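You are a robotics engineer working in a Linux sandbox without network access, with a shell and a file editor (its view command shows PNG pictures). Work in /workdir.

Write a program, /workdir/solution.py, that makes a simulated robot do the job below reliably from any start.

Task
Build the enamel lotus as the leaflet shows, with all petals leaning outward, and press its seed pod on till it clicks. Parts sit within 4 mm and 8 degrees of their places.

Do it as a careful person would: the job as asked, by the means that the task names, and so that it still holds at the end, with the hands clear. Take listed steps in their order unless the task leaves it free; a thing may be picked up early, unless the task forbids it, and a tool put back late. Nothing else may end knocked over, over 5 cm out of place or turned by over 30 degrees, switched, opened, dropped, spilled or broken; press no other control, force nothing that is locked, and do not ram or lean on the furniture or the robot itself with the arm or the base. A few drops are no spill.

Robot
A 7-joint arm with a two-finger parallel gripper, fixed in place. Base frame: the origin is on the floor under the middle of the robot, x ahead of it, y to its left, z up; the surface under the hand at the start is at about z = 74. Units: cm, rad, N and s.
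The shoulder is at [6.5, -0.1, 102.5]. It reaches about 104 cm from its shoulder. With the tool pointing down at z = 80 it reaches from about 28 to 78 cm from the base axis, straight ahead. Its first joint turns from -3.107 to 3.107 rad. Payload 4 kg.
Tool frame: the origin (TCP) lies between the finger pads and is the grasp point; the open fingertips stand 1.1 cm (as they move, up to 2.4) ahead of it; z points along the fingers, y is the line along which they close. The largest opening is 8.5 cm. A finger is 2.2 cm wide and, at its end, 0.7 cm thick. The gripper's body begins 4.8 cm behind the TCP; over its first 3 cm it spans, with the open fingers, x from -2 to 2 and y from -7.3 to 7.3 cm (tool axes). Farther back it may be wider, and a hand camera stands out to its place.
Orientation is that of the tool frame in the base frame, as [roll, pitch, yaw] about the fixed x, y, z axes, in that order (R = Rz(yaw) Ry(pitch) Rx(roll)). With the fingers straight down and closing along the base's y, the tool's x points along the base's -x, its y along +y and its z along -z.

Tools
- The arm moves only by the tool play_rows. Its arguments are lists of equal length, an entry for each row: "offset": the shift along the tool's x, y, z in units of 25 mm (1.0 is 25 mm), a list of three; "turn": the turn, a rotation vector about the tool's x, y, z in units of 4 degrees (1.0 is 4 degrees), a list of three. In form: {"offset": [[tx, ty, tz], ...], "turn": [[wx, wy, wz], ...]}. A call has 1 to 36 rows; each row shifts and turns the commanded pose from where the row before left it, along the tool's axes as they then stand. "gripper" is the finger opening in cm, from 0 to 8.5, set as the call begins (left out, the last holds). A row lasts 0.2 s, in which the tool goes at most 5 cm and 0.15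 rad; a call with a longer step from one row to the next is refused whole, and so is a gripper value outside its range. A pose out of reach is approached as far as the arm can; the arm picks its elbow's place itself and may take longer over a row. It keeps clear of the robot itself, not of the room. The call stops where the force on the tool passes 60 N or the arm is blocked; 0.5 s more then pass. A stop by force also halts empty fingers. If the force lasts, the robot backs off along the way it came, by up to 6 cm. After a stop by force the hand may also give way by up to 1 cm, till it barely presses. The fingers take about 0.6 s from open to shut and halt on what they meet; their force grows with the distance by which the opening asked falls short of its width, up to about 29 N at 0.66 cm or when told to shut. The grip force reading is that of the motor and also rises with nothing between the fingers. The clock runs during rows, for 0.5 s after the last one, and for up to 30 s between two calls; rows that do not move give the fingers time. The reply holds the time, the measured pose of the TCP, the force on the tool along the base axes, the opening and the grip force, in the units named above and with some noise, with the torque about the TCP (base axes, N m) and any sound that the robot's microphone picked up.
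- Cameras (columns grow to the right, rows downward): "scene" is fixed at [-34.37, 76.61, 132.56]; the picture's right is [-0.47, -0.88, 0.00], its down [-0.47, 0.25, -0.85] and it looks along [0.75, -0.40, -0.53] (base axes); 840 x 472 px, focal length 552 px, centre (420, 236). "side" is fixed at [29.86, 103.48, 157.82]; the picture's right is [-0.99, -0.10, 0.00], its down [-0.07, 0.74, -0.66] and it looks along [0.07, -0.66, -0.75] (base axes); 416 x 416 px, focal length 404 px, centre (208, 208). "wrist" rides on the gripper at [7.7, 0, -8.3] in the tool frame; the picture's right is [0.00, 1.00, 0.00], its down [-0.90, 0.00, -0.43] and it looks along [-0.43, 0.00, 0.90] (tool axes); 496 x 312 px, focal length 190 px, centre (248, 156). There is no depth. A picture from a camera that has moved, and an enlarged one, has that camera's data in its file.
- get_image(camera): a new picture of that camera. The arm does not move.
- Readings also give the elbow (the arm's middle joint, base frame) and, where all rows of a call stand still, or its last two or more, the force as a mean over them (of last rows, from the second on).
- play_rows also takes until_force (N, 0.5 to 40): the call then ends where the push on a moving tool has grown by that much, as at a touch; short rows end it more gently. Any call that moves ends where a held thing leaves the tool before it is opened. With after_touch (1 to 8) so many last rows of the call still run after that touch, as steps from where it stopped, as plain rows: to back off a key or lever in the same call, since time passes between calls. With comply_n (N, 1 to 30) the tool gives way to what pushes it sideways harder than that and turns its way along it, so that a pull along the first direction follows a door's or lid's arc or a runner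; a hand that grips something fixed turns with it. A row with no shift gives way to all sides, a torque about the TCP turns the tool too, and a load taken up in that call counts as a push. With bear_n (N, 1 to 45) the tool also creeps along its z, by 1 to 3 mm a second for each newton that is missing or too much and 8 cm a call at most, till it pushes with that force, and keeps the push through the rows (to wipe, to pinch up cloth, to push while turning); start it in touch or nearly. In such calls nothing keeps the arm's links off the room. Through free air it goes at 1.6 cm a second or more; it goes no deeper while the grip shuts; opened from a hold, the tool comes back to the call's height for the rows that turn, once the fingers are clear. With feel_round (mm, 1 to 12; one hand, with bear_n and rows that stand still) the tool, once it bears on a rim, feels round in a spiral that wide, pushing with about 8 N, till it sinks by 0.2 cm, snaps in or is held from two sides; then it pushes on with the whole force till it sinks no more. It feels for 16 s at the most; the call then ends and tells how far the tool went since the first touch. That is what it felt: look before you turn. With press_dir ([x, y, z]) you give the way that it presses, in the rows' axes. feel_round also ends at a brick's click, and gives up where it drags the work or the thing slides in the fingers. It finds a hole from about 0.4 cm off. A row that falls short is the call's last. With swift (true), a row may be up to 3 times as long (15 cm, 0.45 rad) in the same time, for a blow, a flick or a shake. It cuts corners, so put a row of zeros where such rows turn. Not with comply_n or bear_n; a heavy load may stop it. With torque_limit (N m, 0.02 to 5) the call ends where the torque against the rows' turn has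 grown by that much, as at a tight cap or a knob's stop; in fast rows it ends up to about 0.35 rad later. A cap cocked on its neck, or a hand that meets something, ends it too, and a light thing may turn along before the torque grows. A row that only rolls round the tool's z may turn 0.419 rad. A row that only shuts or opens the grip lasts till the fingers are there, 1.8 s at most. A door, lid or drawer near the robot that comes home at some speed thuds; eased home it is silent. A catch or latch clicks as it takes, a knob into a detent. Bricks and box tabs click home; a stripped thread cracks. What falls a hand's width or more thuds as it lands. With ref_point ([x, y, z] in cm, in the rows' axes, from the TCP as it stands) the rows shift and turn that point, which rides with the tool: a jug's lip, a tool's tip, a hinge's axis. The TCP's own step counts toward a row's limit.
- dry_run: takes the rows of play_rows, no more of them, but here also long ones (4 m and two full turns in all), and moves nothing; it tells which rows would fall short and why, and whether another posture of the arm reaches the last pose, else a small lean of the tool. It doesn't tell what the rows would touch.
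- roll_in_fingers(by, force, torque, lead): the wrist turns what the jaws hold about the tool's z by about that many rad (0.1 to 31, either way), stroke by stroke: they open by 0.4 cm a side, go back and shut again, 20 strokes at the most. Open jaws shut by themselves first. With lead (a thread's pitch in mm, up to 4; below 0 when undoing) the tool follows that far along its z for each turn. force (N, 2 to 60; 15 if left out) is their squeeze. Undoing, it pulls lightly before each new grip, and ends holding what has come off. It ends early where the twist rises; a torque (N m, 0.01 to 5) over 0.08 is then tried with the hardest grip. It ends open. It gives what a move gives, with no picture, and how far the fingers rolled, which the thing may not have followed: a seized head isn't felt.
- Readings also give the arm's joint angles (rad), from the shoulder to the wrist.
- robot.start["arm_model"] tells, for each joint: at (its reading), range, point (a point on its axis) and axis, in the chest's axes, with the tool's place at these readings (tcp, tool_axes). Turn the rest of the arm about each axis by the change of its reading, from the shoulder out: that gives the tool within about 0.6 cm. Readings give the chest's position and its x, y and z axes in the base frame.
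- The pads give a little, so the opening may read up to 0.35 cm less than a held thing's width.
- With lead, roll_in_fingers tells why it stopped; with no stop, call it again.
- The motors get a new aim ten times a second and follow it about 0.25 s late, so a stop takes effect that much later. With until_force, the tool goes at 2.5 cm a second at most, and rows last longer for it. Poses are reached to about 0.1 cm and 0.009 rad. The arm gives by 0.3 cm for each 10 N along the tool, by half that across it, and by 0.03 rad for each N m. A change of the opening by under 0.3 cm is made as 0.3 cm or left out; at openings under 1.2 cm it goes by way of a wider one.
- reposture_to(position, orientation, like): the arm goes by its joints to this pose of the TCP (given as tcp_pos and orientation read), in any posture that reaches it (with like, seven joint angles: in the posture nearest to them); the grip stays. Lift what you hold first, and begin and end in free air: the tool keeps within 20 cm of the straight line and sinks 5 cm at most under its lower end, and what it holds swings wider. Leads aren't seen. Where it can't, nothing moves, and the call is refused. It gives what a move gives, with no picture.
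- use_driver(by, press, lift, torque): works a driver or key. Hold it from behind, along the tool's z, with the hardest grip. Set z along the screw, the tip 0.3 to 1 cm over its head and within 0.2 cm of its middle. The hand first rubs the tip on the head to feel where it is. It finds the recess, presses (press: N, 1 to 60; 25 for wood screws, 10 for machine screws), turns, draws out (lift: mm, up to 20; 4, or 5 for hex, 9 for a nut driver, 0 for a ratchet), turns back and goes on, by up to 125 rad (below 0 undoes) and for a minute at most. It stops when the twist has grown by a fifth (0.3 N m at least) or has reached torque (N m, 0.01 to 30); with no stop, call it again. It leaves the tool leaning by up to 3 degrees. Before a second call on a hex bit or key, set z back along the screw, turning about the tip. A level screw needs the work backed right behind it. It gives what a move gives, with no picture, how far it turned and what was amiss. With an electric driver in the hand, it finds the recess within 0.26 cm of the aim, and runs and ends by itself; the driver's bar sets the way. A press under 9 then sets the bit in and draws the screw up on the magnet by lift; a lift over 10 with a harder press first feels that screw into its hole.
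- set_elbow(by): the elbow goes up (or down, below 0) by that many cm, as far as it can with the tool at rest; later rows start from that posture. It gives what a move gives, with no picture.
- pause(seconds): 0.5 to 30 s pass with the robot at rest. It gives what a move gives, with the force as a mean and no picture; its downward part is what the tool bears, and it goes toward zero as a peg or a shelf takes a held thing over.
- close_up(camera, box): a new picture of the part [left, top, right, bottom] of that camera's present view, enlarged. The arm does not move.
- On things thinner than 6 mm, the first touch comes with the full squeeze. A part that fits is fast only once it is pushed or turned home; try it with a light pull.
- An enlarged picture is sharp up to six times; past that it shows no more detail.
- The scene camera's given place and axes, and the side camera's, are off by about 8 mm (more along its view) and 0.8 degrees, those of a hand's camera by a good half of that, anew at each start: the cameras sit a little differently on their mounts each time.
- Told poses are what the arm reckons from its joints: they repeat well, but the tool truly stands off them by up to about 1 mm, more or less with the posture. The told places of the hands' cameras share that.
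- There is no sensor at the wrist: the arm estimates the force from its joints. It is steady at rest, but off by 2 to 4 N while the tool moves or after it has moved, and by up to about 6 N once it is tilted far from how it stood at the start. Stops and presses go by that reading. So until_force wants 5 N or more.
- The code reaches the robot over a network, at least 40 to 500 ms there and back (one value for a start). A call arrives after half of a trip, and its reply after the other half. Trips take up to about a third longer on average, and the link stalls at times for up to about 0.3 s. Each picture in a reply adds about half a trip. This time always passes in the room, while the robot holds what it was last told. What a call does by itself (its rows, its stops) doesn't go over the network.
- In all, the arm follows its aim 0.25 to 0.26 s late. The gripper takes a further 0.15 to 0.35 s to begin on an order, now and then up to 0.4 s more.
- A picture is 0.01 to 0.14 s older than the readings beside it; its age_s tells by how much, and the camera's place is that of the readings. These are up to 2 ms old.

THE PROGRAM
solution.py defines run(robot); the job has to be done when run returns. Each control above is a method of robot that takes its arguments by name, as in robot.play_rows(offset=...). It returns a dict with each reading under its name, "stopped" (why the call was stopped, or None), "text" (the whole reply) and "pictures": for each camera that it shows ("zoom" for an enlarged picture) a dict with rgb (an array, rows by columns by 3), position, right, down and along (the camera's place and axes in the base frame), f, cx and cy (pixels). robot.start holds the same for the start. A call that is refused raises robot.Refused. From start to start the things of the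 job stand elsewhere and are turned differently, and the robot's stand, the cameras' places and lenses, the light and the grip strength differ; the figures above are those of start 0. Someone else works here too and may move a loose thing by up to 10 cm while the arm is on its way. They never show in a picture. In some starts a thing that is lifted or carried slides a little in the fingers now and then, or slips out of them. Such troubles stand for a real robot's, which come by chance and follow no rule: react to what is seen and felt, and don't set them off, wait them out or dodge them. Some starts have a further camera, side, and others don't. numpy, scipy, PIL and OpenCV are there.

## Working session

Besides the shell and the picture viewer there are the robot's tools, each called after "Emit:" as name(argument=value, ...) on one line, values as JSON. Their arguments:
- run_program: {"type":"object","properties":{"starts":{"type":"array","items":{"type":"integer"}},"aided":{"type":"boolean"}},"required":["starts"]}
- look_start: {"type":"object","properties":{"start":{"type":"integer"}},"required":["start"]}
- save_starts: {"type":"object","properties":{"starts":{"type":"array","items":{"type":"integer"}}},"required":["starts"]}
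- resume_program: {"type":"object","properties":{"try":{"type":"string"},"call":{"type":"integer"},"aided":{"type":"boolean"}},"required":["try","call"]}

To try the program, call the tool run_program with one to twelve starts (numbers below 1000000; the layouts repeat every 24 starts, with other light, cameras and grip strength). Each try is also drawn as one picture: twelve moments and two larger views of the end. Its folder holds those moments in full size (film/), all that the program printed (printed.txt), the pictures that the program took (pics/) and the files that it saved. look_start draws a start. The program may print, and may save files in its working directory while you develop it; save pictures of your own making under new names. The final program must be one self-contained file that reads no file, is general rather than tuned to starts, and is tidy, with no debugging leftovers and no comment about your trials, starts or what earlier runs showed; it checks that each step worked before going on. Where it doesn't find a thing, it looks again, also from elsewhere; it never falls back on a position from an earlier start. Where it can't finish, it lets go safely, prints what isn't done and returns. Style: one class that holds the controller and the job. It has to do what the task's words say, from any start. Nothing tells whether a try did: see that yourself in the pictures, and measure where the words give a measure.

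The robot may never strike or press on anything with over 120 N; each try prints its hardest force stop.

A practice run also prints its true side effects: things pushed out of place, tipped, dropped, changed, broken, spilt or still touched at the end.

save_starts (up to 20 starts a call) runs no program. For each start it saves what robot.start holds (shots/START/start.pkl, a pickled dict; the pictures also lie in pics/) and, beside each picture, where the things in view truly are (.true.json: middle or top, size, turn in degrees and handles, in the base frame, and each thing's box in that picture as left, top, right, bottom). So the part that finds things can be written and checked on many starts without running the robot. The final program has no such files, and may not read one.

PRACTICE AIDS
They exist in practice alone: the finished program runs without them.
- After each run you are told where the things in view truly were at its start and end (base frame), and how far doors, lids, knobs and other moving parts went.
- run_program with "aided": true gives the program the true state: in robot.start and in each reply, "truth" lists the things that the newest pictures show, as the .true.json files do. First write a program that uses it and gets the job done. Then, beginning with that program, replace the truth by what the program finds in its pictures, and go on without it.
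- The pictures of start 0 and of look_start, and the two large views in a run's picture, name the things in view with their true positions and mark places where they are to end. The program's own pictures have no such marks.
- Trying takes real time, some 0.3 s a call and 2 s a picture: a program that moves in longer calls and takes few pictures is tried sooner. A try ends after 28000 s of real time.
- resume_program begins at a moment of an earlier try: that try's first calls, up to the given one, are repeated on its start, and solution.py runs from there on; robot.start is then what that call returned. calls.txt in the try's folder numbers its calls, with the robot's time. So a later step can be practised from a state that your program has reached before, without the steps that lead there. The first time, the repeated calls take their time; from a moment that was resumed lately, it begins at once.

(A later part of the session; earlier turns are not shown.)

```bash
cd /workdir; wc -l dev/p*.py dev/c*.py dev/dbg.py; cat dev/mk.sh
```

```text
   188 dev/p1.py
   155 dev/p2.py
   331 dev/p3.py
   168 dev/p3_old.py
   125 dev/p4.py
   151 dev/p5.py
    60 dev/p6.py
     2 dev/podfirst.py
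   234 dev/c1.py
   229 dev/c2.py
   407 dev/c3.py
    37 dev/cal.py
    83 dev/dbg.py
  2170 total
cat dev/p1.py dev/p2.py dev/p3.py $(ls dev/p4.py dev/p5.py dev/p6.py 2>/dev/null) dev/c1.py $(ls dev/c2.py dev/c3.py 2>/dev/null) "$@" > solution.py
```

```bash
cd /workdir; cat dev/p1.py dev/p2.py
```

```text
"""Builds the enamel lotus: five large petals, five small petals, then the seed pod.

All lengths are in cm. Poses are 4 x 4 matrices in the base frame unless said otherwise.
"""
from functools import lru_cache
from itertools import product
from types import SimpleNamespace as Record

import cv2
import numpy as np
from scipy.interpolate import CubicSpline
from scipy.ndimage import gaussian_filter1d
from scipy.optimize import least_squares
from scipy.spatial import cKDTree
from scipy.spatial.transform import Rotation

rad = np.radians
UP = np.array([0.0, 0.0, 1.0])


# ---------------------------------------------------------------- geometry

def unit(v):
    v = np.asarray(v, float)
    return v / np.maximum(np.linalg.norm(v, axis=-1, keepdims=True), 1e-12)


def rot(vector):
    return cv2.Rodrigues(np.asarray(vector, float))[0]


def rot_vector(R):
    return Rotation.from_matrix(R).as_rotvec()


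def pose(R=np.eye(3), p=(0, 0, 0)):
    T = np.eye(4)
    T[:3, :3], T[:3, 3] = R, p
    return T


def flat_pose(p, yaw):
    return pose(rot([0, 0, yaw]), p)


def inverse(T):
    return pose(T[:3, :3].T, -T[:3, :3].T @ T[:3, 3])


def apply(T, points):
    return np.asarray(points) @ T[:3, :3].T + T[:3, 3]


def shifted(T, by):
    return pose(T[:3, :3], T[:3, 3] + by)


def angle_between(a, b):
    return float(np.arccos(np.clip(unit(a) @ unit(b), -1, 1)))


def turn_between(A, B):
    return float(np.linalg.norm(rot_vector(A[:3, :3].T @ B[:3, :3])))


def heading(v):
    return float(np.arctan2(v[1], v[0]))


def level(angle):
    return np.array([np.cos(angle), np.sin(angle), 0.0])


def grid(*axes):
    return np.stack(np.meshgrid(*axes, indexing="ij"), -1).reshape(-1, len(axes))


def box_points(low, high, step):
    return grid(*[np.linspace(a, b, int(np.ceil((b - a) / step)) + 1) for a, b in zip(low, high)])


# ---------------------------------------------------------------- the parts

# A petal's frame sits under its collar, z up the tab, x the way the blade leans. Its rim, middle
# zone and yellow heart are each given along the blade: (from, to, half widths, heights).
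PETAL_SHAPES = {
    "large": dict(lean=46.4, borders=[
        (0.550, 6.917,
         [0.701, 1.211, 1.661, 2.049, 2.360, 2.568, 2.654, 2.599, 2.407, 2.078, 1.640, 1.085, 0.325],
         [-0.030, -0.055, -0.005, 0.090, 0.199, 0.291, 0.341, 0.338, 0.277, 0.182, 0.091, 0.041, 0.068]),
        (1.285, 5.070,
         [0.805, 1.043, 1.232, 1.333, 1.330, 1.216, 0.989, 0.644, 0.151],
         [-0.071, -0.075, -0.091, -0.116, -0.147, -0.180, -0.212, -0.240, -0.260]),
        (0.600, 2.826,
         [0.470, 0.539, 0.660, 0.707, 0.641, 0.472, 0.189],
         [0.049, -0.023, -0.091, -0.155, -0.215, -0.272, -0.324]),
    ]),
    "small": dict(lean=22.7, borders=[
        (0.550, 6.585,
         [0.617, 0.967, 1.326, 1.632, 1.873, 2.041, 2.107, 2.066, 1.916, 1.653, 1.308, 0.876, 0.275],
         [-0.006, -0.066, -0.058, -0.005, 0.069, 0.140, 0.190, 0.215, 0.215, 0.204, 0.206, 0.242, 0.335]),
        (1.220, 4.866,
         [0.653, 0.845, 0.994, 1.073, 1.075, 0.985, 0.800, 0.523, 0.108],
         [-0.029, -0.047, -0.065, -0.079, -0.090, -0.095, -0.092, -0.081, -0.059]),
        (0.600, 2.682,
         [0.363, 0.401, 0.516, 0.561, 0.508, 0.385, 0.171],
         [0.071, 0.010, -0.046, -0.096, -0.140, -0.179, -0.212]),
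    ]),
}
# The pod's frame sits under its ferrule, z toward the seeds. Its profile lists (z, radius).
POD_PROFILE = np.array([(0, 0), (0, 1.09), (1.26, 1.06), (2.65, 1.57), (4.26, 1.57), (4.42, 1.52),
                        (4.56, 1.2), (4.56, 0)])
# The tab and the collar, as rectangles (half x, half y, z) from below.
TAB_RINGS = ((0.13, 0.38, -1.42), (0.25, 0.5, -1.19), (0.25, 0.5, 0.0))
COLLAR_RINGS = ((0.39, 0.67, 0.02), (0.39, 0.67, 0.39))
RIM_RADIUS, RIM_FOOT, BLADE_THICKNESS = 0.132, 0.88, 0.2
TAB_LENGTH, POD_SEAT = 1.4, 0.0
TAB_END = -TAB_LENGTH * UP
TABLE_HEIGHT = 74.0
NAMES = {"large": "large petal", "small": "small petal", "pod": "seed pod"}
WANTED = {"large": 5, "small": 5, "pod": 1}
PLATE_HEIGHT, PLATE_RADIUS, PEG_HEIGHT = 7.8, 5.71, 1.3
SLOT_RING = {"large": (4.6, 0.0), "small": (2.7, rad(36))}
FELT_HEIGHT, RACK_HEIGHT, BOARD_HALF = 0.9, 2.5, 12.0
RACKS = [((-10.5, -9.65), (10.5, -7.35)), ((-10.5, 0.35), (2.0, 2.65))]
RACK_SLOTS = [(-8.6, -8.5), (0.0, -8.5), (8.6, -8.5), (-8.6, 1.5), (0.0, 1.5)]


def petal_model(lean, borders):
    """The painted borders of a petal, the points of its body and the place to hold it."""
    s, c = np.sin(rad(lean)), np.cos(rad(lean))
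    blade = pose(np.array([[s, 0, -c], [0, 1, 0], [c, 0, s]]), [0.025, 0, 0.35])
    curves = []
    for (first, last, widths, heights), count in zip(borders, (44, 26, 14)):
        u = np.linspace(first, last, count)
        spline = CubicSpline(np.linspace(first, last, len(widths)), np.c_[widths, heights])
        curves.append(np.c_[u, spline(u)])

    def terms(p):
        u, v = p[:, 0], p[:, 1] ** 2
        return np.c_[u ** 0, u, u ** 2, u ** 3, v, v * u, v * u ** 2]

    known = np.vstack(curves)
    surface = np.linalg.lstsq(terms(known), known[:, 2], rcond=None)[0]
    rows = []
    for zone, curve in enumerate(curves):
        for side in (1, -1):
            p = curve * [1, side, 1]
            along = unit(np.gradient(p, axis=0))
            slope = [(terms(p + d) - terms(p)) @ surface / 0.01 for d in 0.01 * np.eye(3)[:2]]
            out = side * unit(np.cross(np.c_[-slope[0], -slope[1], np.ones(len(p))], along))
            rows.append((p, along, out, side * np.cross(along, out), np.full(len(p), zone)))
    p, along, out, face, zone = (np.concatenate(column) for column in zip(*rows))
    rim = curves[0]
    inside = grid(np.arange(0.2, rim[-1, 0], 0.35), np.arange(-2.8, 2.81, 0.35), [0.0])
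    inside = inside[np.abs(inside[:, 1]) < np.interp(inside[:, 0], rim[:, 0], rim[:, 1]) - 0.15]
    inside[:, 2] = terms(inside) @ surface - 0.08
    stem = np.vstack([box_points((-0.15, -0.4, -1.3), (0.15, 0.4, 0), 0.4),
                      box_points((-0.3, -0.58, 0.1), (0.3, 0.58, 0.32), 0.4)])
    widest = rim[rim[:, 1].argmax()]
    R = blade[:3, :3]
    return Record(
        points=apply(blade, p), along=along @ R.T, out=out @ R.T, face=face @ R.T, zone=zone,
        body=np.vstack([apply(blade, p[zone == 0][::2]), apply(blade, inside), stem]),
        waist=apply(blade, widest * [1, 0, 1]), width=2 * widest[1], blade=blade,
        heart=apply(blade, [1.75, 0, -0.15]), middle=apply(blade, [3.4, 0, -0.25]))


def pod_model():
    rings = [(z, np.interp(z, *POD_PROFILE[1:-1].T)) for z in np.linspace(0, POD_PROFILE[-1, 0], 12)]
    body = [r * level(a) + z * UP for z, r in rings + [(4.56, 0.6)] for a in rad(np.arange(0, 360, 18))]
    return Record(body=np.array(body), waist=3.45 * UP, width=2 * POD_PROFILE[:, 1].max(), middle=2.6 * UP)


PETALS = {kind: petal_model(**shape) for kind, shape in PETAL_SHAPES.items()}
MODELS = {**PETALS, "pod": pod_model()}


def slot_poses(kind):
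    """Where petals of this kind sit, in the frame of the stand's plate."""
    radius, first = SLOT_RING[kind]
    return [flat_pose(radius * level(a), a) for a in first + rad(72) * np.arange(5)]


# Where each part comes to rest on the plate, in the leaflet's order. A petal leans out by its slot's play.
SEATS = {(kind, k): slot @ pose(rot([0, 0.055, 0]), [0.06, 0, 0.02])
         for kind in PETALS for k, slot in enumerate(slot_poses(kind))}
SEATS["pod", 0] = pose(p=POD_SEAT * UP)


# ---------------------------------------------------------------- the hand and the arm

WRIST_BACK, UPPER_ARM, FOREARM = 30.95, 42.08, 31.43
WIDE_OPEN, BACK_OFF = 8.5, 6.0

# The wrist camera's nominal place in the tool frame.
WRIST_CAMERA = pose(rot([0, -0.4444, 0]) @ rot([0, 0, np.pi / 2]), [7.668, 0, -8.29])


def fingertip(opening):
    """How far the fingertips stand ahead of the TCP."""
    return np.sqrt(5.75 ** 2 - (opening / 2 - 0.57) ** 2) - 3.3


@lru_cache(maxsize=None)
def hand_boxes(opening, shut):
    """Boxes round the hand, in the tool frame, as it closes from `opening` to `shut`.

    The two pads come first, then the rest of the fingers and the palm, then what lies behind.
    """
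    inner, outer = shut / 2, opening / 2
    tip, back = fingertip(shut), fingertip(opening)
    boxes = []

    def box(x, y, z):
        low, high = np.sort([x, y, z], axis=1).T
        boxes.append((pose(p=(low + high) / 2), (high - low) / 2))

    def link(a, b, half_width):
        along = unit([0, *np.subtract(b, a)])
        frame = pose(np.c_[[1, 0, 0], np.cross(along, [1, 0, 0]), along], [0, *np.add(a, b) / 2])
        boxes.append((frame, np.array([half_width, 0.65, np.linalg.norm(np.subtract(b, a)) / 2 + 0.5])))

    for s in (1, -1):
        box((-1.1, 1.1), (s * inner, s * (outer + 0.72)), (back - 3.75, tip))
    for s in (1, -1):
        box((-0.8, 0.8), (s * (outer + 0.6), s * (outer + 1.35)), (back - 3.75, tip - 0.65))
    for s in (1, -1):
        box((-1.45, 1.45), (s * (inner + 0.1), s * (outer + 1.6)), (back - 5.3, tip - 3.6))
    for s in (1, -1):
        link((s * (outer + 2.7), back - 5.0), (s * (5.8 + 0.1 * opening), -6.6 - 0.28 * opening), 1.5)
        link((s * (outer + 0.8), back - 4.6), (s * 1.3, -7.7), 1.95)
    box((-1.9, 1.9), (-4.3, 4.3), (-10.5, -5.0))
    box((-3.9, 3.9), (-3.9, 3.9), (-17, -10.3))
    box((-4.6, 4.6), (-4.6, 4.6), (-26, -17))
    box((-5, 5), (-5, 5), (-36, -26))
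    box((-5.5, -3), (-1.8, 1.8), (-12.4, -8.5))
    box((3.5, 10.4), (-1.6, 1.6), (-13, -8.3))
    box((3, 8.2), (-4.6, 4.6), (-17.2, -13.8))
    frames, halves = (np.array(column) for column in zip(*boxes))
    corners = np.vstack([apply(f, grid(*[(-1, 1)] * 3) * h) for f, h in boxes])
    return Record(axes=frames[:, :3, :3], centres=frames[:, None, :3, 3], halves=halves[:, None], corners=corners)


@lru_cache(maxsize=None)
def finger_boxes(opening, shut):
    """The same for the fingers' ends alone."""
    hand = hand_boxes(opening, shut)
    return Record(axes=hand.axes[:6], centres=hand.centres[:6], halves=hand.halves[:6], corners=hand.corners[:48])


def box_distances(hand, points):
    """Distance of each point (tool frame) from each of the hand's boxes; below 0 inside."""
    beyond = np.abs((points - hand.centres) @ hand.axes) - hand.halves
    return np.linalg.norm(np.maximum(beyond, 0), axis=2) + np.minimum(beyond.max(2), 0)


def behind_fingers(hand, eye, points):
    """Which points (tool frame) the fingers or the palm hide from the eye."""
    axes, centres, halves = hand.axes[:11], hand.centres[:11], hand.halves[:11]
    start, way = (eye - centres) @ axes, (points - eye) @ axes + 1e-9
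    first, second = (-halves - start) / way, (halves - start) / way
    enter, leave = np.minimum(first, second).max(2), np.maximum(first, second).min(2)
    return ((enter < leave) & (enter < 0.98) & (leave > 0)).any(0)


def tool_pose(reading):
    return pose(Rotation.from_euler("xyz", reading["orientation"]).as_matrix(), reading["tcp_pos"])


def arm_chain(start):
    model = start["arm_model"]
    chest = pose(np.array(start["chest axes"]).T, start["chest position"])
    tool = pose(Rotation.from_matrix(np.array(model["tool_axes"]).T).as_matrix(), model["tcp"])
    points = apply(chest, model["point"])
    return Record(at=np.array(model["at"]), limits=np.array(model["range"]), points=points, tool=chest @ tool,
                  axes=unit(model["axis"]) @ chest[:3, :3].T, shoulder=np.r_[points[0, :2], points[1, 2]])


def forward(chain, q):
    """The tool's pose, and the joints' points and axes, at these joint angles."""
    R, shift, points, axes = np.eye(3), np.zeros(3), [], []
    for point, axis, angle in zip(chain.points, chain.axes, q - chain.at):
        points.append(R @ point + shift)
        axes.append(R @ axis)
        R = R @ rot(axis * angle)
        shift = points[-1] - R @ point
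    return pose(R, shift) @ chain.tool, np.array(points), np.array(axes)


def solve_arm(chain, T, q, margin=0.06):
    """Joint angles near `q` that reach the pose, or None."""
    low, high = chain.limits.T + np.array([1, 1, 1, 1, 1, 1, 1]) * [[margin], [-margin]]
    q = np.clip(q, low, high)
    for _ in range(40):
        reached, points, axes = forward(chain, q)
        error = np.r_[T[:3, 3] - reached[:3, 3], 30 * rot_vector(T[:3, :3] @ reached[:3, :3].T)]
        if np.linalg.norm(error) < 0.05:
            return q
        J = np.vstack([np.cross(axes, reached[:3, 3] - points).T, 30 * axes.T])
        for _ in range(2):
            step = J.T @ np.linalg.solve(J @ J.T + 2 * np.eye(6), error)
            J[:, ((q <= low) & (step < 0)) | ((q >= high) & (step > 0))] = 0
        q = np.clip(q + step * min(1, 0.3 / np.abs(step).max()), low, high)
    return None


def plain_posture(chain, T):
    """Rough joint angles for a pose with the elbow on top, or None where it is out of reach."""
    wrist = T[:3, 3] - WRIST_BACK * T[:3, 2] - chain.shoulder
    out, distance = np.hypot(*wrist[:2]), np.linalg.norm(wrist)
    if out < 20 or not 28 < distance < 72:
        return None
    elbow = np.arccos((distance ** 2 - UPPER_ARM ** 2 - FOREARM ** 2) / (2 * UPPER_ARM * FOREARM))
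    lean = np.arctan2(out, wrist[2]) - np.arctan2(FOREARM * np.sin(elbow), UPPER_ARM + FOREARM * np.cos(elbow))
    R = (rot([0, 0, heading(wrist)]) @ rot([0, lean + elbow, 0])).T @ T[:3, :3]
    bend = np.arccos(np.clip(R[2, 2], -1, 1))
    if bend > 1.85:
        return None
    side = 1 if R[0, 2] > -0.25 * abs(R[1, 2]) else -1
    twist = -heading(side * R[:, 2]) * min(1, bend / 0.7)
    R = (rot([0, 0, -twist]) @ rot([0, side * bend, 0])).T @ R
    return np.array([heading(wrist), lean, 0, elbow, twist, side * bend, -heading(-R[:, 0])])


def posture_along(chain, path):
    """Joint angles at the first pose of a path from which the arm can follow all of it, or None."""
    q = plain_posture(chain, path[-1])
    for T in path[::-1]:
        q = None if q is None else solve_arm(chain, T, q, margin=0.22)
    return None if q is None or abs(q[2]) > 0.9 else q


def looking_pose(target, distance, side, slant, spin, above=0.28):
    """The tool's pose that puts the camera `distance` from the target.

    The camera stands toward the heading `side`, `slant` off the vertical. The picture's down points
    toward the heading `spin`, and the target shows `above` (rad) over its middle, clear of the fingers.
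    """
    along = -np.sin(slant) * level(side) - np.cos(slant) * UP
    right = unit(np.cross(level(spin), along))
    camera = pose(np.c_[right, np.cross(along, right), along] @ rot([-above, 0, 0]), target - distance * along)
    return camera @ inverse(WRIST_CAMERA)
```

```bash
cd /workdir; cat dev/p3.py dev/p6.py
```

```text
# ---------------------------------------------------------------- pictures

def make_view(picture, mount=np.eye(4), hand=None):
    """A picture with its camera's pose; `mount` corrects the told place."""
    axes = Rotation.from_matrix(np.array([picture[k] for k in ("right", "down", "along")]).T).as_matrix()
    told = pose(axes, picture["position"])
    return Record(rgb=np.asarray(picture["rgb"], np.float32), f=picture["f"], hand=hand,
                  centre=np.array([picture["cx"], picture["cy"]]) - 0.5, told=told, camera=told @ mount,
                  tool=told @ inverse(WRIST_CAMERA))


def remounted(view, mount):
    return Record(**{**vars(view), "camera": view.told @ mount, "hand": None})


def from_tool(view):
    """The same view with its camera's pose given in the tool frame."""
    return Record(**{**vars(view), "camera": inverse(view.tool) @ view.camera, "tool": np.eye(4)})


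def project(view, points):
    local = apply(inverse(view.camera), points)
    return local[..., :2] / np.maximum(local[..., 2:], 0.5) * view.f + view.centre


def on_level(view, pixel, height):
    """The point at this height that shows at this pixel."""
    ray = view.camera[:3, :3] @ np.r_[(pixel - view.centre) / view.f, 1]
    return view.camera[:3, 3] + ray * (height - view.camera[2, 3]) / min(ray[2], -1e-3)


def in_frame(view, points):
    pixels = project(view, points)
    ahead = (points - view.camera[:3, 3]) @ view.camera[:3, 2] > 2
    return ahead & (pixels > 2).all(-1) & (pixels < np.array(view.rgb.shape[1::-1]) - 3).all(-1)


def in_sight(view, points, others=()):
    """Which points are in the picture and hidden neither by the hand nor by the points `others`."""
    eye = view.camera[:3, 3]
    seen = in_frame(view, points)
    if view.hand:
        back = inverse(view.tool)
        seen[seen] = ~behind_fingers(view.hand, apply(back, eye), apply(back, points[seen]))
    if len(others) and seen.any():
        distance = np.linalg.norm(points[seen] - eye, axis=1)
        near = cKDTree(unit(others - eye)).query(unit(points[seen] - eye), 8,
                                                 distance_upper_bound=0.27 / distance.mean())[1]
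        seen[seen] = np.r_[np.linalg.norm(others - eye, axis=1), np.inf][near].min(1) > distance - 0.35
    return seen


def sample(view, image, points):
    """An image's values where the points (rows by columns by 3) show; 0 outside the picture."""
    spots = np.where(in_frame(view, points)[..., None], project(view, points), -9).astype(np.float32)
    return cv2.remap(image.astype(np.float32), spots[..., 0], spots[..., 1], cv2.INTER_LINEAR)


def level_cells(centre, half, step):
    """A square grid of points on the level of `centre`."""
    steps = np.arange(-round(half / step), round(half / step) + 1) * step
    return grid(steps, steps, [0.0]).reshape(len(steps), len(steps), 3) + centre


def is_green(rgb):
    return (rgb[..., 1] > 1.22 * rgb[..., 0] + 4) & (rgb[..., 1] > 1.12 * rgb[..., 2] + 4)


def green_discs(views, centre, half):
    """Places on the level of `centre` where the views show a green disc like the plate, best first."""
    cells = level_cells(centre, half, 0.5)
    radius = np.linalg.norm(level_cells(np.zeros(3), PLATE_RADIUS + 2.5, 0.5), axis=2)
    inside, outside = radius < PLATE_RADIUS, (radius > PLATE_RADIUS + 0.8) & (radius < PLATE_RADIUS + 2.5)
    kernel = inside / inside.sum() - outside / outside.sum()
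    score = sum(cv2.filter2D(sample(view, is_green(view.rgb), cells), -1, kernel) for view in views)
    found = []
    while len(found) < 3 and score.max() > 0.2:
        found.append(cells[np.unravel_index(score.argmax(), score.shape)])
        score[np.linalg.norm(cells - found[-1], axis=2) < 10] = 0
    return found


def match_slots(view, centre):
    """The plate's pose, near `centre`, that best puts its slots on dark spots."""
    scale = view.f / np.linalg.norm(centre - view.camera[:3, 3])
    bright = view.rgb[..., 1]
    dark = cv2.GaussianBlur(bright, (0, 0), 0.6 * scale) - cv2.GaussianBlur(bright, (0, 0), 0.2 * scale)
    slots = np.array([T[:3, 3] for kind in PETALS for T in slot_poses(kind)])
    places = level_cells(centre, 2.4, 0.2).reshape(-1, 1, 3)
    best = []
    for yaw in rad(np.arange(0, 72, 2.0)):
        score = np.minimum(sample(view, dark, places + slots @ rot([0, 0, yaw]).T), 25).sum(1)
        best.append((score.max(), flat_pose(places[score.argmax(), 0], yaw)))
    return max(best, key=lambda pair: pair[0])[1]


# ---------------------------------------------------------------- fitting outlines to pictures
#
# An outline is a function of the eye's place (in the part's frame) that gives the visible edge
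# points, their directions along and out, and the colour change expected on the way out
# (zeros where any change will do).

ZONE_COLOURS = np.array([[0, 1, -1], [-1, 1, 0], [0.5, -1, 0.5]])
POD_COLOURS = np.array([-0.5, -0.3, 1.0])
BRIGHTER = np.full(3, 0.5)
COARSE = (0.8, 0.6, 0.5, 0.4, 0.3, 0.2, 0.15)
FINE = (0.3, 0.2, 0.15, 0.1, 0.08, 0.08)
CLOSE = (0.35, 0.3, 0.25, 0.2, 0.15, 0.12, 0.1, 0.1, 0.08, 0.08)
UPRIGHT = (0, 0, 1, 1, 1, 1)
ON_TABLE = (0, 0, 1, 1, 1, 0)


def petal_outline(kind):
    m = PETALS[kind]

    def outline(eye):
        sight = unit(eye - m.points)
        facing = (sight * m.face).sum(1)
        side = np.sign(np.median(facing))
        face = side * m.face
        swing = np.maximum(RIM_FOOT, np.arctan2((sight * m.out).sum(1), side * facing))[:, None]
        on_rim = RIM_RADIUS * (np.sin(swing) * face - np.cos(swing) * m.out)
        points = m.points + np.where(m.zone[:, None] == 0, on_rim, (side < 0) * BLADE_THICKNESS * face)
        seen = side * facing > 0.3
        return points[seen], m.along[seen], m.out[seen], ZONE_COLOURS[m.zone[seen]]
    return outline


def stem_edges():
    """Points along the edges of a petal's tab and collar, their ways, and the normals of the faces that meet there."""
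    rows = []
    for rings in (TAB_RINGS, COLLAR_RINGS):
        corners = np.array([[(x, y, z), (-x, y, z), (-x, -y, z), (x, -y, z)] for x, y, z in rings])
        sides = unit(np.cross(np.roll(corners, -1, axis=1)[:-1] - corners[:-1], np.diff(corners, axis=0)))
        faces = np.concatenate([[[-UP] * 4], sides, [[UP] * 4]])
        edges = [(corners[j, k], corners[j, (k + 1) % 4], faces[j, k], faces[j + 1, k])
                 for j in range(len(rings) - (rings is TAB_RINGS)) for k in range(4)]
        edges += [(corners[j, k], corners[j + 1, k], sides[j, k - 1], sides[j, k])
                  for j in range(len(sides)) for k in range(4)]
        for a, b, first, second in edges:
            length = np.linalg.norm(b - a)
            rows += [(a + t * unit(b - a), unit(b - a), first, second)
                     for t in np.arange(0.1, length - 0.09, 0.04 if rings is TAB_RINGS else 0.1)]
    return [np.array(column) for column in zip(*rows)]


def stem_outline(kind):
    """A petal's outline together with the silhouette of its tab and collar, whose colours are unknown."""
    m, blade_outline = PETALS[kind], petal_outline(kind)
    points, along, first, second = stem_edges()
    rim = apply(inverse(m.blade), m.points[(m.zone == 0) & (m.points[:, 1] > 0)])

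    def outline(eye):
        sight = unit(eye - points)
        seen = (sight * first).sum(1) * (sight * second).sum(1) < 0
        rays = points[seen] + np.arange(0.1, 7, 0.1)[:, None, None] * sight[seen]
        u, v, w = np.moveaxis(apply(inverse(m.blade), rays), 2, 0)
        hidden = (u > 0.15) & (np.abs(w) < 0.25) & (np.abs(v) < np.interp(u, rim[:, 0], rim[:, 1], right=0) + 0.2)
        hidden |= (points[seen, 2] < -0.01) & (np.abs(rays - 0.2 * UP) < [0.48, 0.75, 0.27]).all(2)
        seen[seen] = ~hidden.any(0)
        stem = points[seen], along[seen], unit(first + second)[seen], np.zeros((seen.sum(), 3))
        return [np.vstack(pair) for pair in zip(blade_outline(eye), stem)]
    return outline


def pod_outline(eye):
    z, r = POD_PROFILE.T
    dz, dr = unit(np.diff(POD_PROFILE, axis=0)).T
    rows = []
    for face in (1, 2, 3):
        cosine = (r[face] + dr[face] / dz[face] * (eye[2] - z[face])) / max(np.hypot(*eye[:2]), 1e-6)
        for side in (1, -1) if abs(cosine) < 0.97 else ():
            radial = level(heading(eye) + side * np.arccos(cosine))
            ends = [r[k] * radial + z[k] * UP for k in (face, face + 1)]
            rows += [(p, unit(ends[1] - ends[0]), dz[face] * radial - dr[face] * UP, POD_COLOURS)
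                     for p in np.linspace(*ends, 10)[1:-1]]
    radial = np.array([level(angle) for angle in heading(eye) + rad(np.arange(5, 360, 10))])
    for ring in range(1, len(z) - 1):
        points = r[ring] * radial + z[ring] * UP
        normals = [dz[face] * radial - dr[face] * UP for face in (ring - 1, ring)]
        below, above = ((normal * unit(eye - points)).sum(1) for normal in normals)
        out = unit(np.abs(above)[:, None] * normals[0] + np.abs(below)[:, None] * normals[1])
        for k in np.flatnonzero(np.minimum(below, above) > 0.3 if ring == 2 else below * above < 0):
            edge = (UP, ZONE_COLOURS[0]) if ring == 2 else (out[k], POD_COLOURS)
            rows.append((points[k], [-radial[k, 1], radial[k, 0], 0], *edge))
    columns = [np.array(column) for column in zip(*rows)]
    rays = columns[0] + np.arange(0.4, 5, 0.3)[:, None, None] * unit(eye - columns[0])
    hidden = np.hypot(rays[..., 0], rays[..., 1]) < np.interp(rays[..., 2], z[1:-1], r[1:-1], 0, 0) - 0.04
    return [column[~hidden.any(0)] for column in columns]


def slot_edges(slots):
    rows = []
    for slot in slots:
        for axis, half, spread in ((0, 0.265, np.linspace(-0.38, 0.38, 5)), (1, 0.52, (-0.13, 0, 0.13))):
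            for sign in (1, -1):
                out, along = sign * slot[:3, axis], slot[:3, 1 - axis]
                rows += [(slot[:3, 3] + half * out + t * along, along, out, BRIGHTER) for t in spread]
    return rows


def fixed_outline(rows):
    columns = [np.array(column) for column in zip(*rows)]
    return lambda eye: columns


OUTLINES = {"large": petal_outline("large"), "small": petal_outline("small"), "pod": pod_outline}
CLOSE_OUTLINES = {"large": stem_outline("large"), "small": stem_outline("small"), "pod": pod_outline}
SLOT_OUTLINE = fixed_outline(slot_edges([np.eye(4)]))
STAND_OUTLINE = fixed_outline(slot_edges(slot_poses("large") + slot_poses("small")))


def plate_outline(filled):
    """The plate's free slots, and its rim where the wall under it doesn't show."""
    slots = slot_edges([T for kind in PETALS for k, T in enumerate(slot_poses(kind)) if (kind, k) not in filled])

    def outline(eye):
        rim = [(PLATE_RADIUS * level(a), level(a + np.pi / 2), level(a), np.array([1.0, -1.0, 0.0]))
               for a in rad(np.arange(0, 360, 4)) if level(a) @ eye < PLATE_RADIUS + 1]
        return [np.array(column) for column in zip(*slots, *rim)]
    return outline


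def find_edges(view, T, outline, reach, others=()):
    """Searches across each outline point, `reach` cm either way, for its colour change."""
    points, along, out, colours = outline(apply(inverse(T), view.camera[:3, 3]))
    world = apply(T, points)
    seen = in_sight(view, world, others)
    if seen.sum() < 8:
        return None
    points, world, along, out, colours = (a[seen] for a in (points, world, along, out, colours))
    pixels = project(view, world)
    normals = unit((project(view, world + 0.01 * along @ T[:3, :3].T) - pixels)[:, ::-1] * [1, -1])
    normals *= np.sign(((project(view, world + 0.01 * out @ T[:3, :3].T) - pixels) * normals).sum(1))[:, None]
    scale = view.f / ((world - view.camera[:3, 3]) @ view.camera[:3, 2]).mean()
    span = max(2.0, reach * scale)
    step = max(0.5, span / 16)
    steps = np.arange(-np.ceil(span / step) - 4, np.ceil(span / step) + 5) * step
    spots = (pixels[:, None] + normals[:, None] * steps[:, None]).astype(np.float32)
    samples = cv2.remap(view.rgb, spots[..., 0], spots[..., 1], cv2.INTER_LINEAR, borderMode=cv2.BORDER_REPLICATE)
    change = gaussian_filter1d(samples, 1.8, axis=1, order=1)[:, 4:-4]
    change = np.where(colours.any(1)[:, None], (change * colours[:, None]).sum(2), 1.5 * np.linalg.norm(change, axis=2))
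    steps = steps[4:-4]
    best = (change * (1 - 0.4 * (steps / span) ** 2)).argmax(1).clip(1, len(steps) - 2)
    before, peak, after = (change[np.arange(len(best)), best + k] for k in (-1, 0, 1))
    found = (peak > max(1.2, 0.2 * np.percentile(peak, 70))) & (peak > 0.97 * np.maximum(before, after))
    miss = steps[best] + step * np.clip(0.5 * (before - after) / np.minimum(before - 2 * peak + after, -1e-6), -1, 1)
    return Record(points=points, world=world, normals=normals, miss=miss, found=found, scale=scale,
                  pixels=pixels + normals * miss[:, None])


def fit_outline(views, T, outline, reaches, free=(1, 1, 1, 1, 1, 1), others=()):
    """Moves a pose till its outline lies on the edges in the views.

    `free` marks the turns about and the shifts along the base axes that may change. Returns the
    pose and the share of the outline in sight that agrees with the pictures.
    """
    free = np.array(free, bool)
    share = 0.0
    for reach in reaches:
        edges = [(view, find_edges(view, T, outline, reach, others)) for view in views]
        edges = [(view, e) for view, e in edges if e]
        if sum(e.found.sum() for _, e in edges) < 12:
            return T, 0.0
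        pivot = np.vstack([e.world for _, e in edges]).mean(0)
        slopes, misses, limits = [], [], []
        for view, e in edges:
            local = apply(inverse(view.camera), e.world)
            pull = np.c_[e.normals, -(e.normals * local[:, :2]).sum(1) / local[:, 2]] * view.f / local[:, 2:]
            pull = pull @ view.camera[:3, :3].T / e.scale
            slopes.append(np.c_[np.cross(e.world - pivot, pull), pull][e.found][:, free])
            misses.append(e.miss[e.found] / e.scale)
            limits.append(np.full(e.found.sum(), max(0.04, 0.9 / e.scale)))
        slopes, misses, limits = np.vstack(slopes), np.concatenate(misses), np.concatenate(limits)
        damping = np.diag(np.array([8, 8, 8, 0.6, 0.6, 0.6])[free] * reach ** 2)
        move = np.zeros(free.sum())
        for width in (1.0, 0.5, 0.3, 0.2):
            weights = 1 / (1 + ((misses - slopes @ move) / (width * reach)) ** 2) ** 2
            move = np.linalg.solve(slopes.T * weights @ slopes + damping, slopes.T * weights @ misses)
        share = (np.abs(misses - slopes @ move) < limits).sum() / sum(len(e.found) for _, e in edges)
        twist = np.zeros(6)
        twist[free] = move
        R = rot(twist[:3])
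        T = pose(R, pivot + twist[3:] - R @ pivot) @ T
    return T, float(share)


def fingers_outline(opening):
    """The pads' rounded ends as the wrist camera sees them, in the tool frame, with the jaws wide open."""
    X, Y, Z = np.eye(3)
    rows = []
    for s in (1, -1):
        for t in np.linspace(0, 1, 8):
            rows.append(([1.1, s * (opening / 2 + 0.2 + 0.4 * t), 0.65], Y, Z, np.array([1, 0.3, -0.8])))
            rows.append(([1.3 * t - 0.7, s * opening / 2, 1.0], X, -s * Y, BRIGHTER))
    return fixed_outline(rows)


def solve_mount(sightings, opening):
    """The correction of the wrist camera's mount, and the plate's pose, from (view, plate) pairs.

    The slots have to agree from view to view, and the fingertips have to show where they are.
    """
    first = sightings[0][1]
    slots, fingers = [], []
    for view, plate in sightings:
        plate = plate @ flat_pose((0, 0, 0), rad(72) * round(heading(plate[:3, :3].T @ first[:3, 0]) / rad(72)))
        slots.append((view, find_edges(view, plate, STAND_OUTLINE, 0.1)))

    def unpack(x):
        return pose(rot(x[:3]), x[3:6]), flat_pose(first[:3, 3] + x[6:9], heading(first[:, 0]) + x[9])

    def misses(x):
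        mount, plate = unpack(x)
        rows = [x[:3] * 8, x[3:6] * 0.1]
        for view, e, T in [(view, e, plate) for view, e in slots] + [(view, e, view.tool) for view, e in fingers]:
            pixels = project(remounted(view, mount), apply(T, e.points))
            rows.append(((pixels - e.pixels) * e.normals).sum(1)[e.found] / e.scale)
        return np.concatenate(rows)

    x = np.zeros(10)
    for reach in (0.4, 0.15, None):
        result = least_squares(misses, x, loss="soft_l1", f_scale=0.04)
        x = result.x
        if reach:
            views = [remounted(view, unpack(x)[0]) for view, _ in sightings]
            fingers = [(view, find_edges(view, view.tool, fingers_outline(opening), reach)) for view in views]
            fingers = [(view, e) for view, e in fingers if e]
    return (*unpack(x), float(np.median(np.abs(result.fun))))


# ---------------------------------------------------------------- planning holds and places

REST_PITCH = {"large": rad(51.5), "small": rad(71), "pod": rad(78)}
BODY_RADIUS, PAD_HALF, JAW_GAP, RELEASE_GAP = 0.1, 1.1, 0.9, 0.5
DRAG_LENGTH, LEAST_WORTH, PATIENCE = 3.5, -1.3, 40
DETOUR = {"stand": 0.0, "rack": 0.45, "end": 0.45, "table": 0.9}


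def outline_points(low, high, z):
    points = box_points((*low, z), (*high, z), 0.3)
    return points[(np.isclose(points[:, :2], low) | np.isclose(points[:, :2], high)).any(1)]


BOARD_POINTS = np.vstack([outline_points((-BOARD_HALF,) * 2, (BOARD_HALF,) * 2, FELT_HEIGHT - BODY_RADIUS)]
                         + [outline_points(low, high, RACK_HEIGHT - BODY_RADIUS) for low, high in RACKS])
STAND_POINTS = np.array([5.9 * level(a) - z * UP for a in rad(np.arange(0, 360, 6)) for z in np.arange(0.1, 7.5)]
                        + [0.3 * level(a) + z * UP for a in rad(np.arange(0, 360, 60)) for z in (0.4, 0.8, 1.2)])


def laid_down(kind):
    """Poses over the origin from which a part, when let go, comes to lie face up; each with a cost."""
    m, found = MODELS[kind], []
    for pitch, roll, drop in ((0, 0, 0.05), (0, 0, 0.7), (0, 25, 0.3), (0, -25, 0.3), (30, 0, 0.1), (-25, 0, 0.1),
                              (60, 0, 0.1), (-45, 0, 0.1), (0, 60, 0.3), (0, -60, 0.3), (80, 0, 0.1)):
        if kind != "pod" or pitch == roll == 0:
            R = rot([rad(roll), 0, 0]) @ rot([0, REST_PITCH[kind] + rad(pitch), 0])
            lowest = (m.body @ R.T)[:, 2].min() - BODY_RADIUS * (kind != "pod")
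            found.append((pose(R, -R @ m.middle * [1, 1, 0] + (drop - lowest) * UP),
                          0.2 * drop + 0.01 * (abs(pitch) + abs(roll))))
    return found


@lru_cache(maxsize=None)
def holds(kind):
    """The ways to hold a part, with the fingertips level with the two places that they are to press."""
    m = MODELS[kind]
    if kind == "pod":
        families = [(m.waist, m.width, UP, range(0, 181, 10), range(-180, 180, 10), (0,), 0.0)]
    else:
        flat = round(np.degrees(REST_PITCH[kind]), -1)
        families = [(m.waist, m.width, m.blade[:3, 0], range(-180, 180, 10), (0, 7, -7, 15, -15, 25, -25), (0, 0.45, -0.45, 0.75), 0.0),
                    (0.2 * UP, 1.36, m.blade[:3, 0], flat + np.arange(-180, 180, 15), (0, 12, -12, 25, -25), (0.8, -0.8), 0.25)]
    found = []
    for centre, width, axis, pitches, rolls, offsets, cost in families:
        for pitch, roll, offset in grid(rad(pitches), rad(rolls), offsets):
            R = rot(axis * roll) @ rot([0, np.pi - pitch, 0])
            across = R[:, 1] if kind == "pod" else np.array([0.0, 1.0, 0.0])
            contacts = (np.outer([0.5, -0.5], width * across) @ R) + [offset, 0, 0]
            found.append(Record(R=R, tips=centre - offset * R[:, 0], contacts=contacts, width=width, pitch=pitch,
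                                cost=cost + (0 if kind == "pod" else 0.6 * abs(roll)),
                                wings=m.body[np.abs(m.body[:, 1]) > width / 2 + 0.2]))
    return found


def firmness(contacts, depth):
    """How well the pads cover the places that they press, with the fingertips `depth` beyond them."""
    inside = min((depth - contacts[:, 2]).min(), (PAD_HALF + 0.2 - np.abs(contacts[:, 0])).min())
    return min(inside, 0.5 + 0.5 * (inside - 0.5), 0.75)
```

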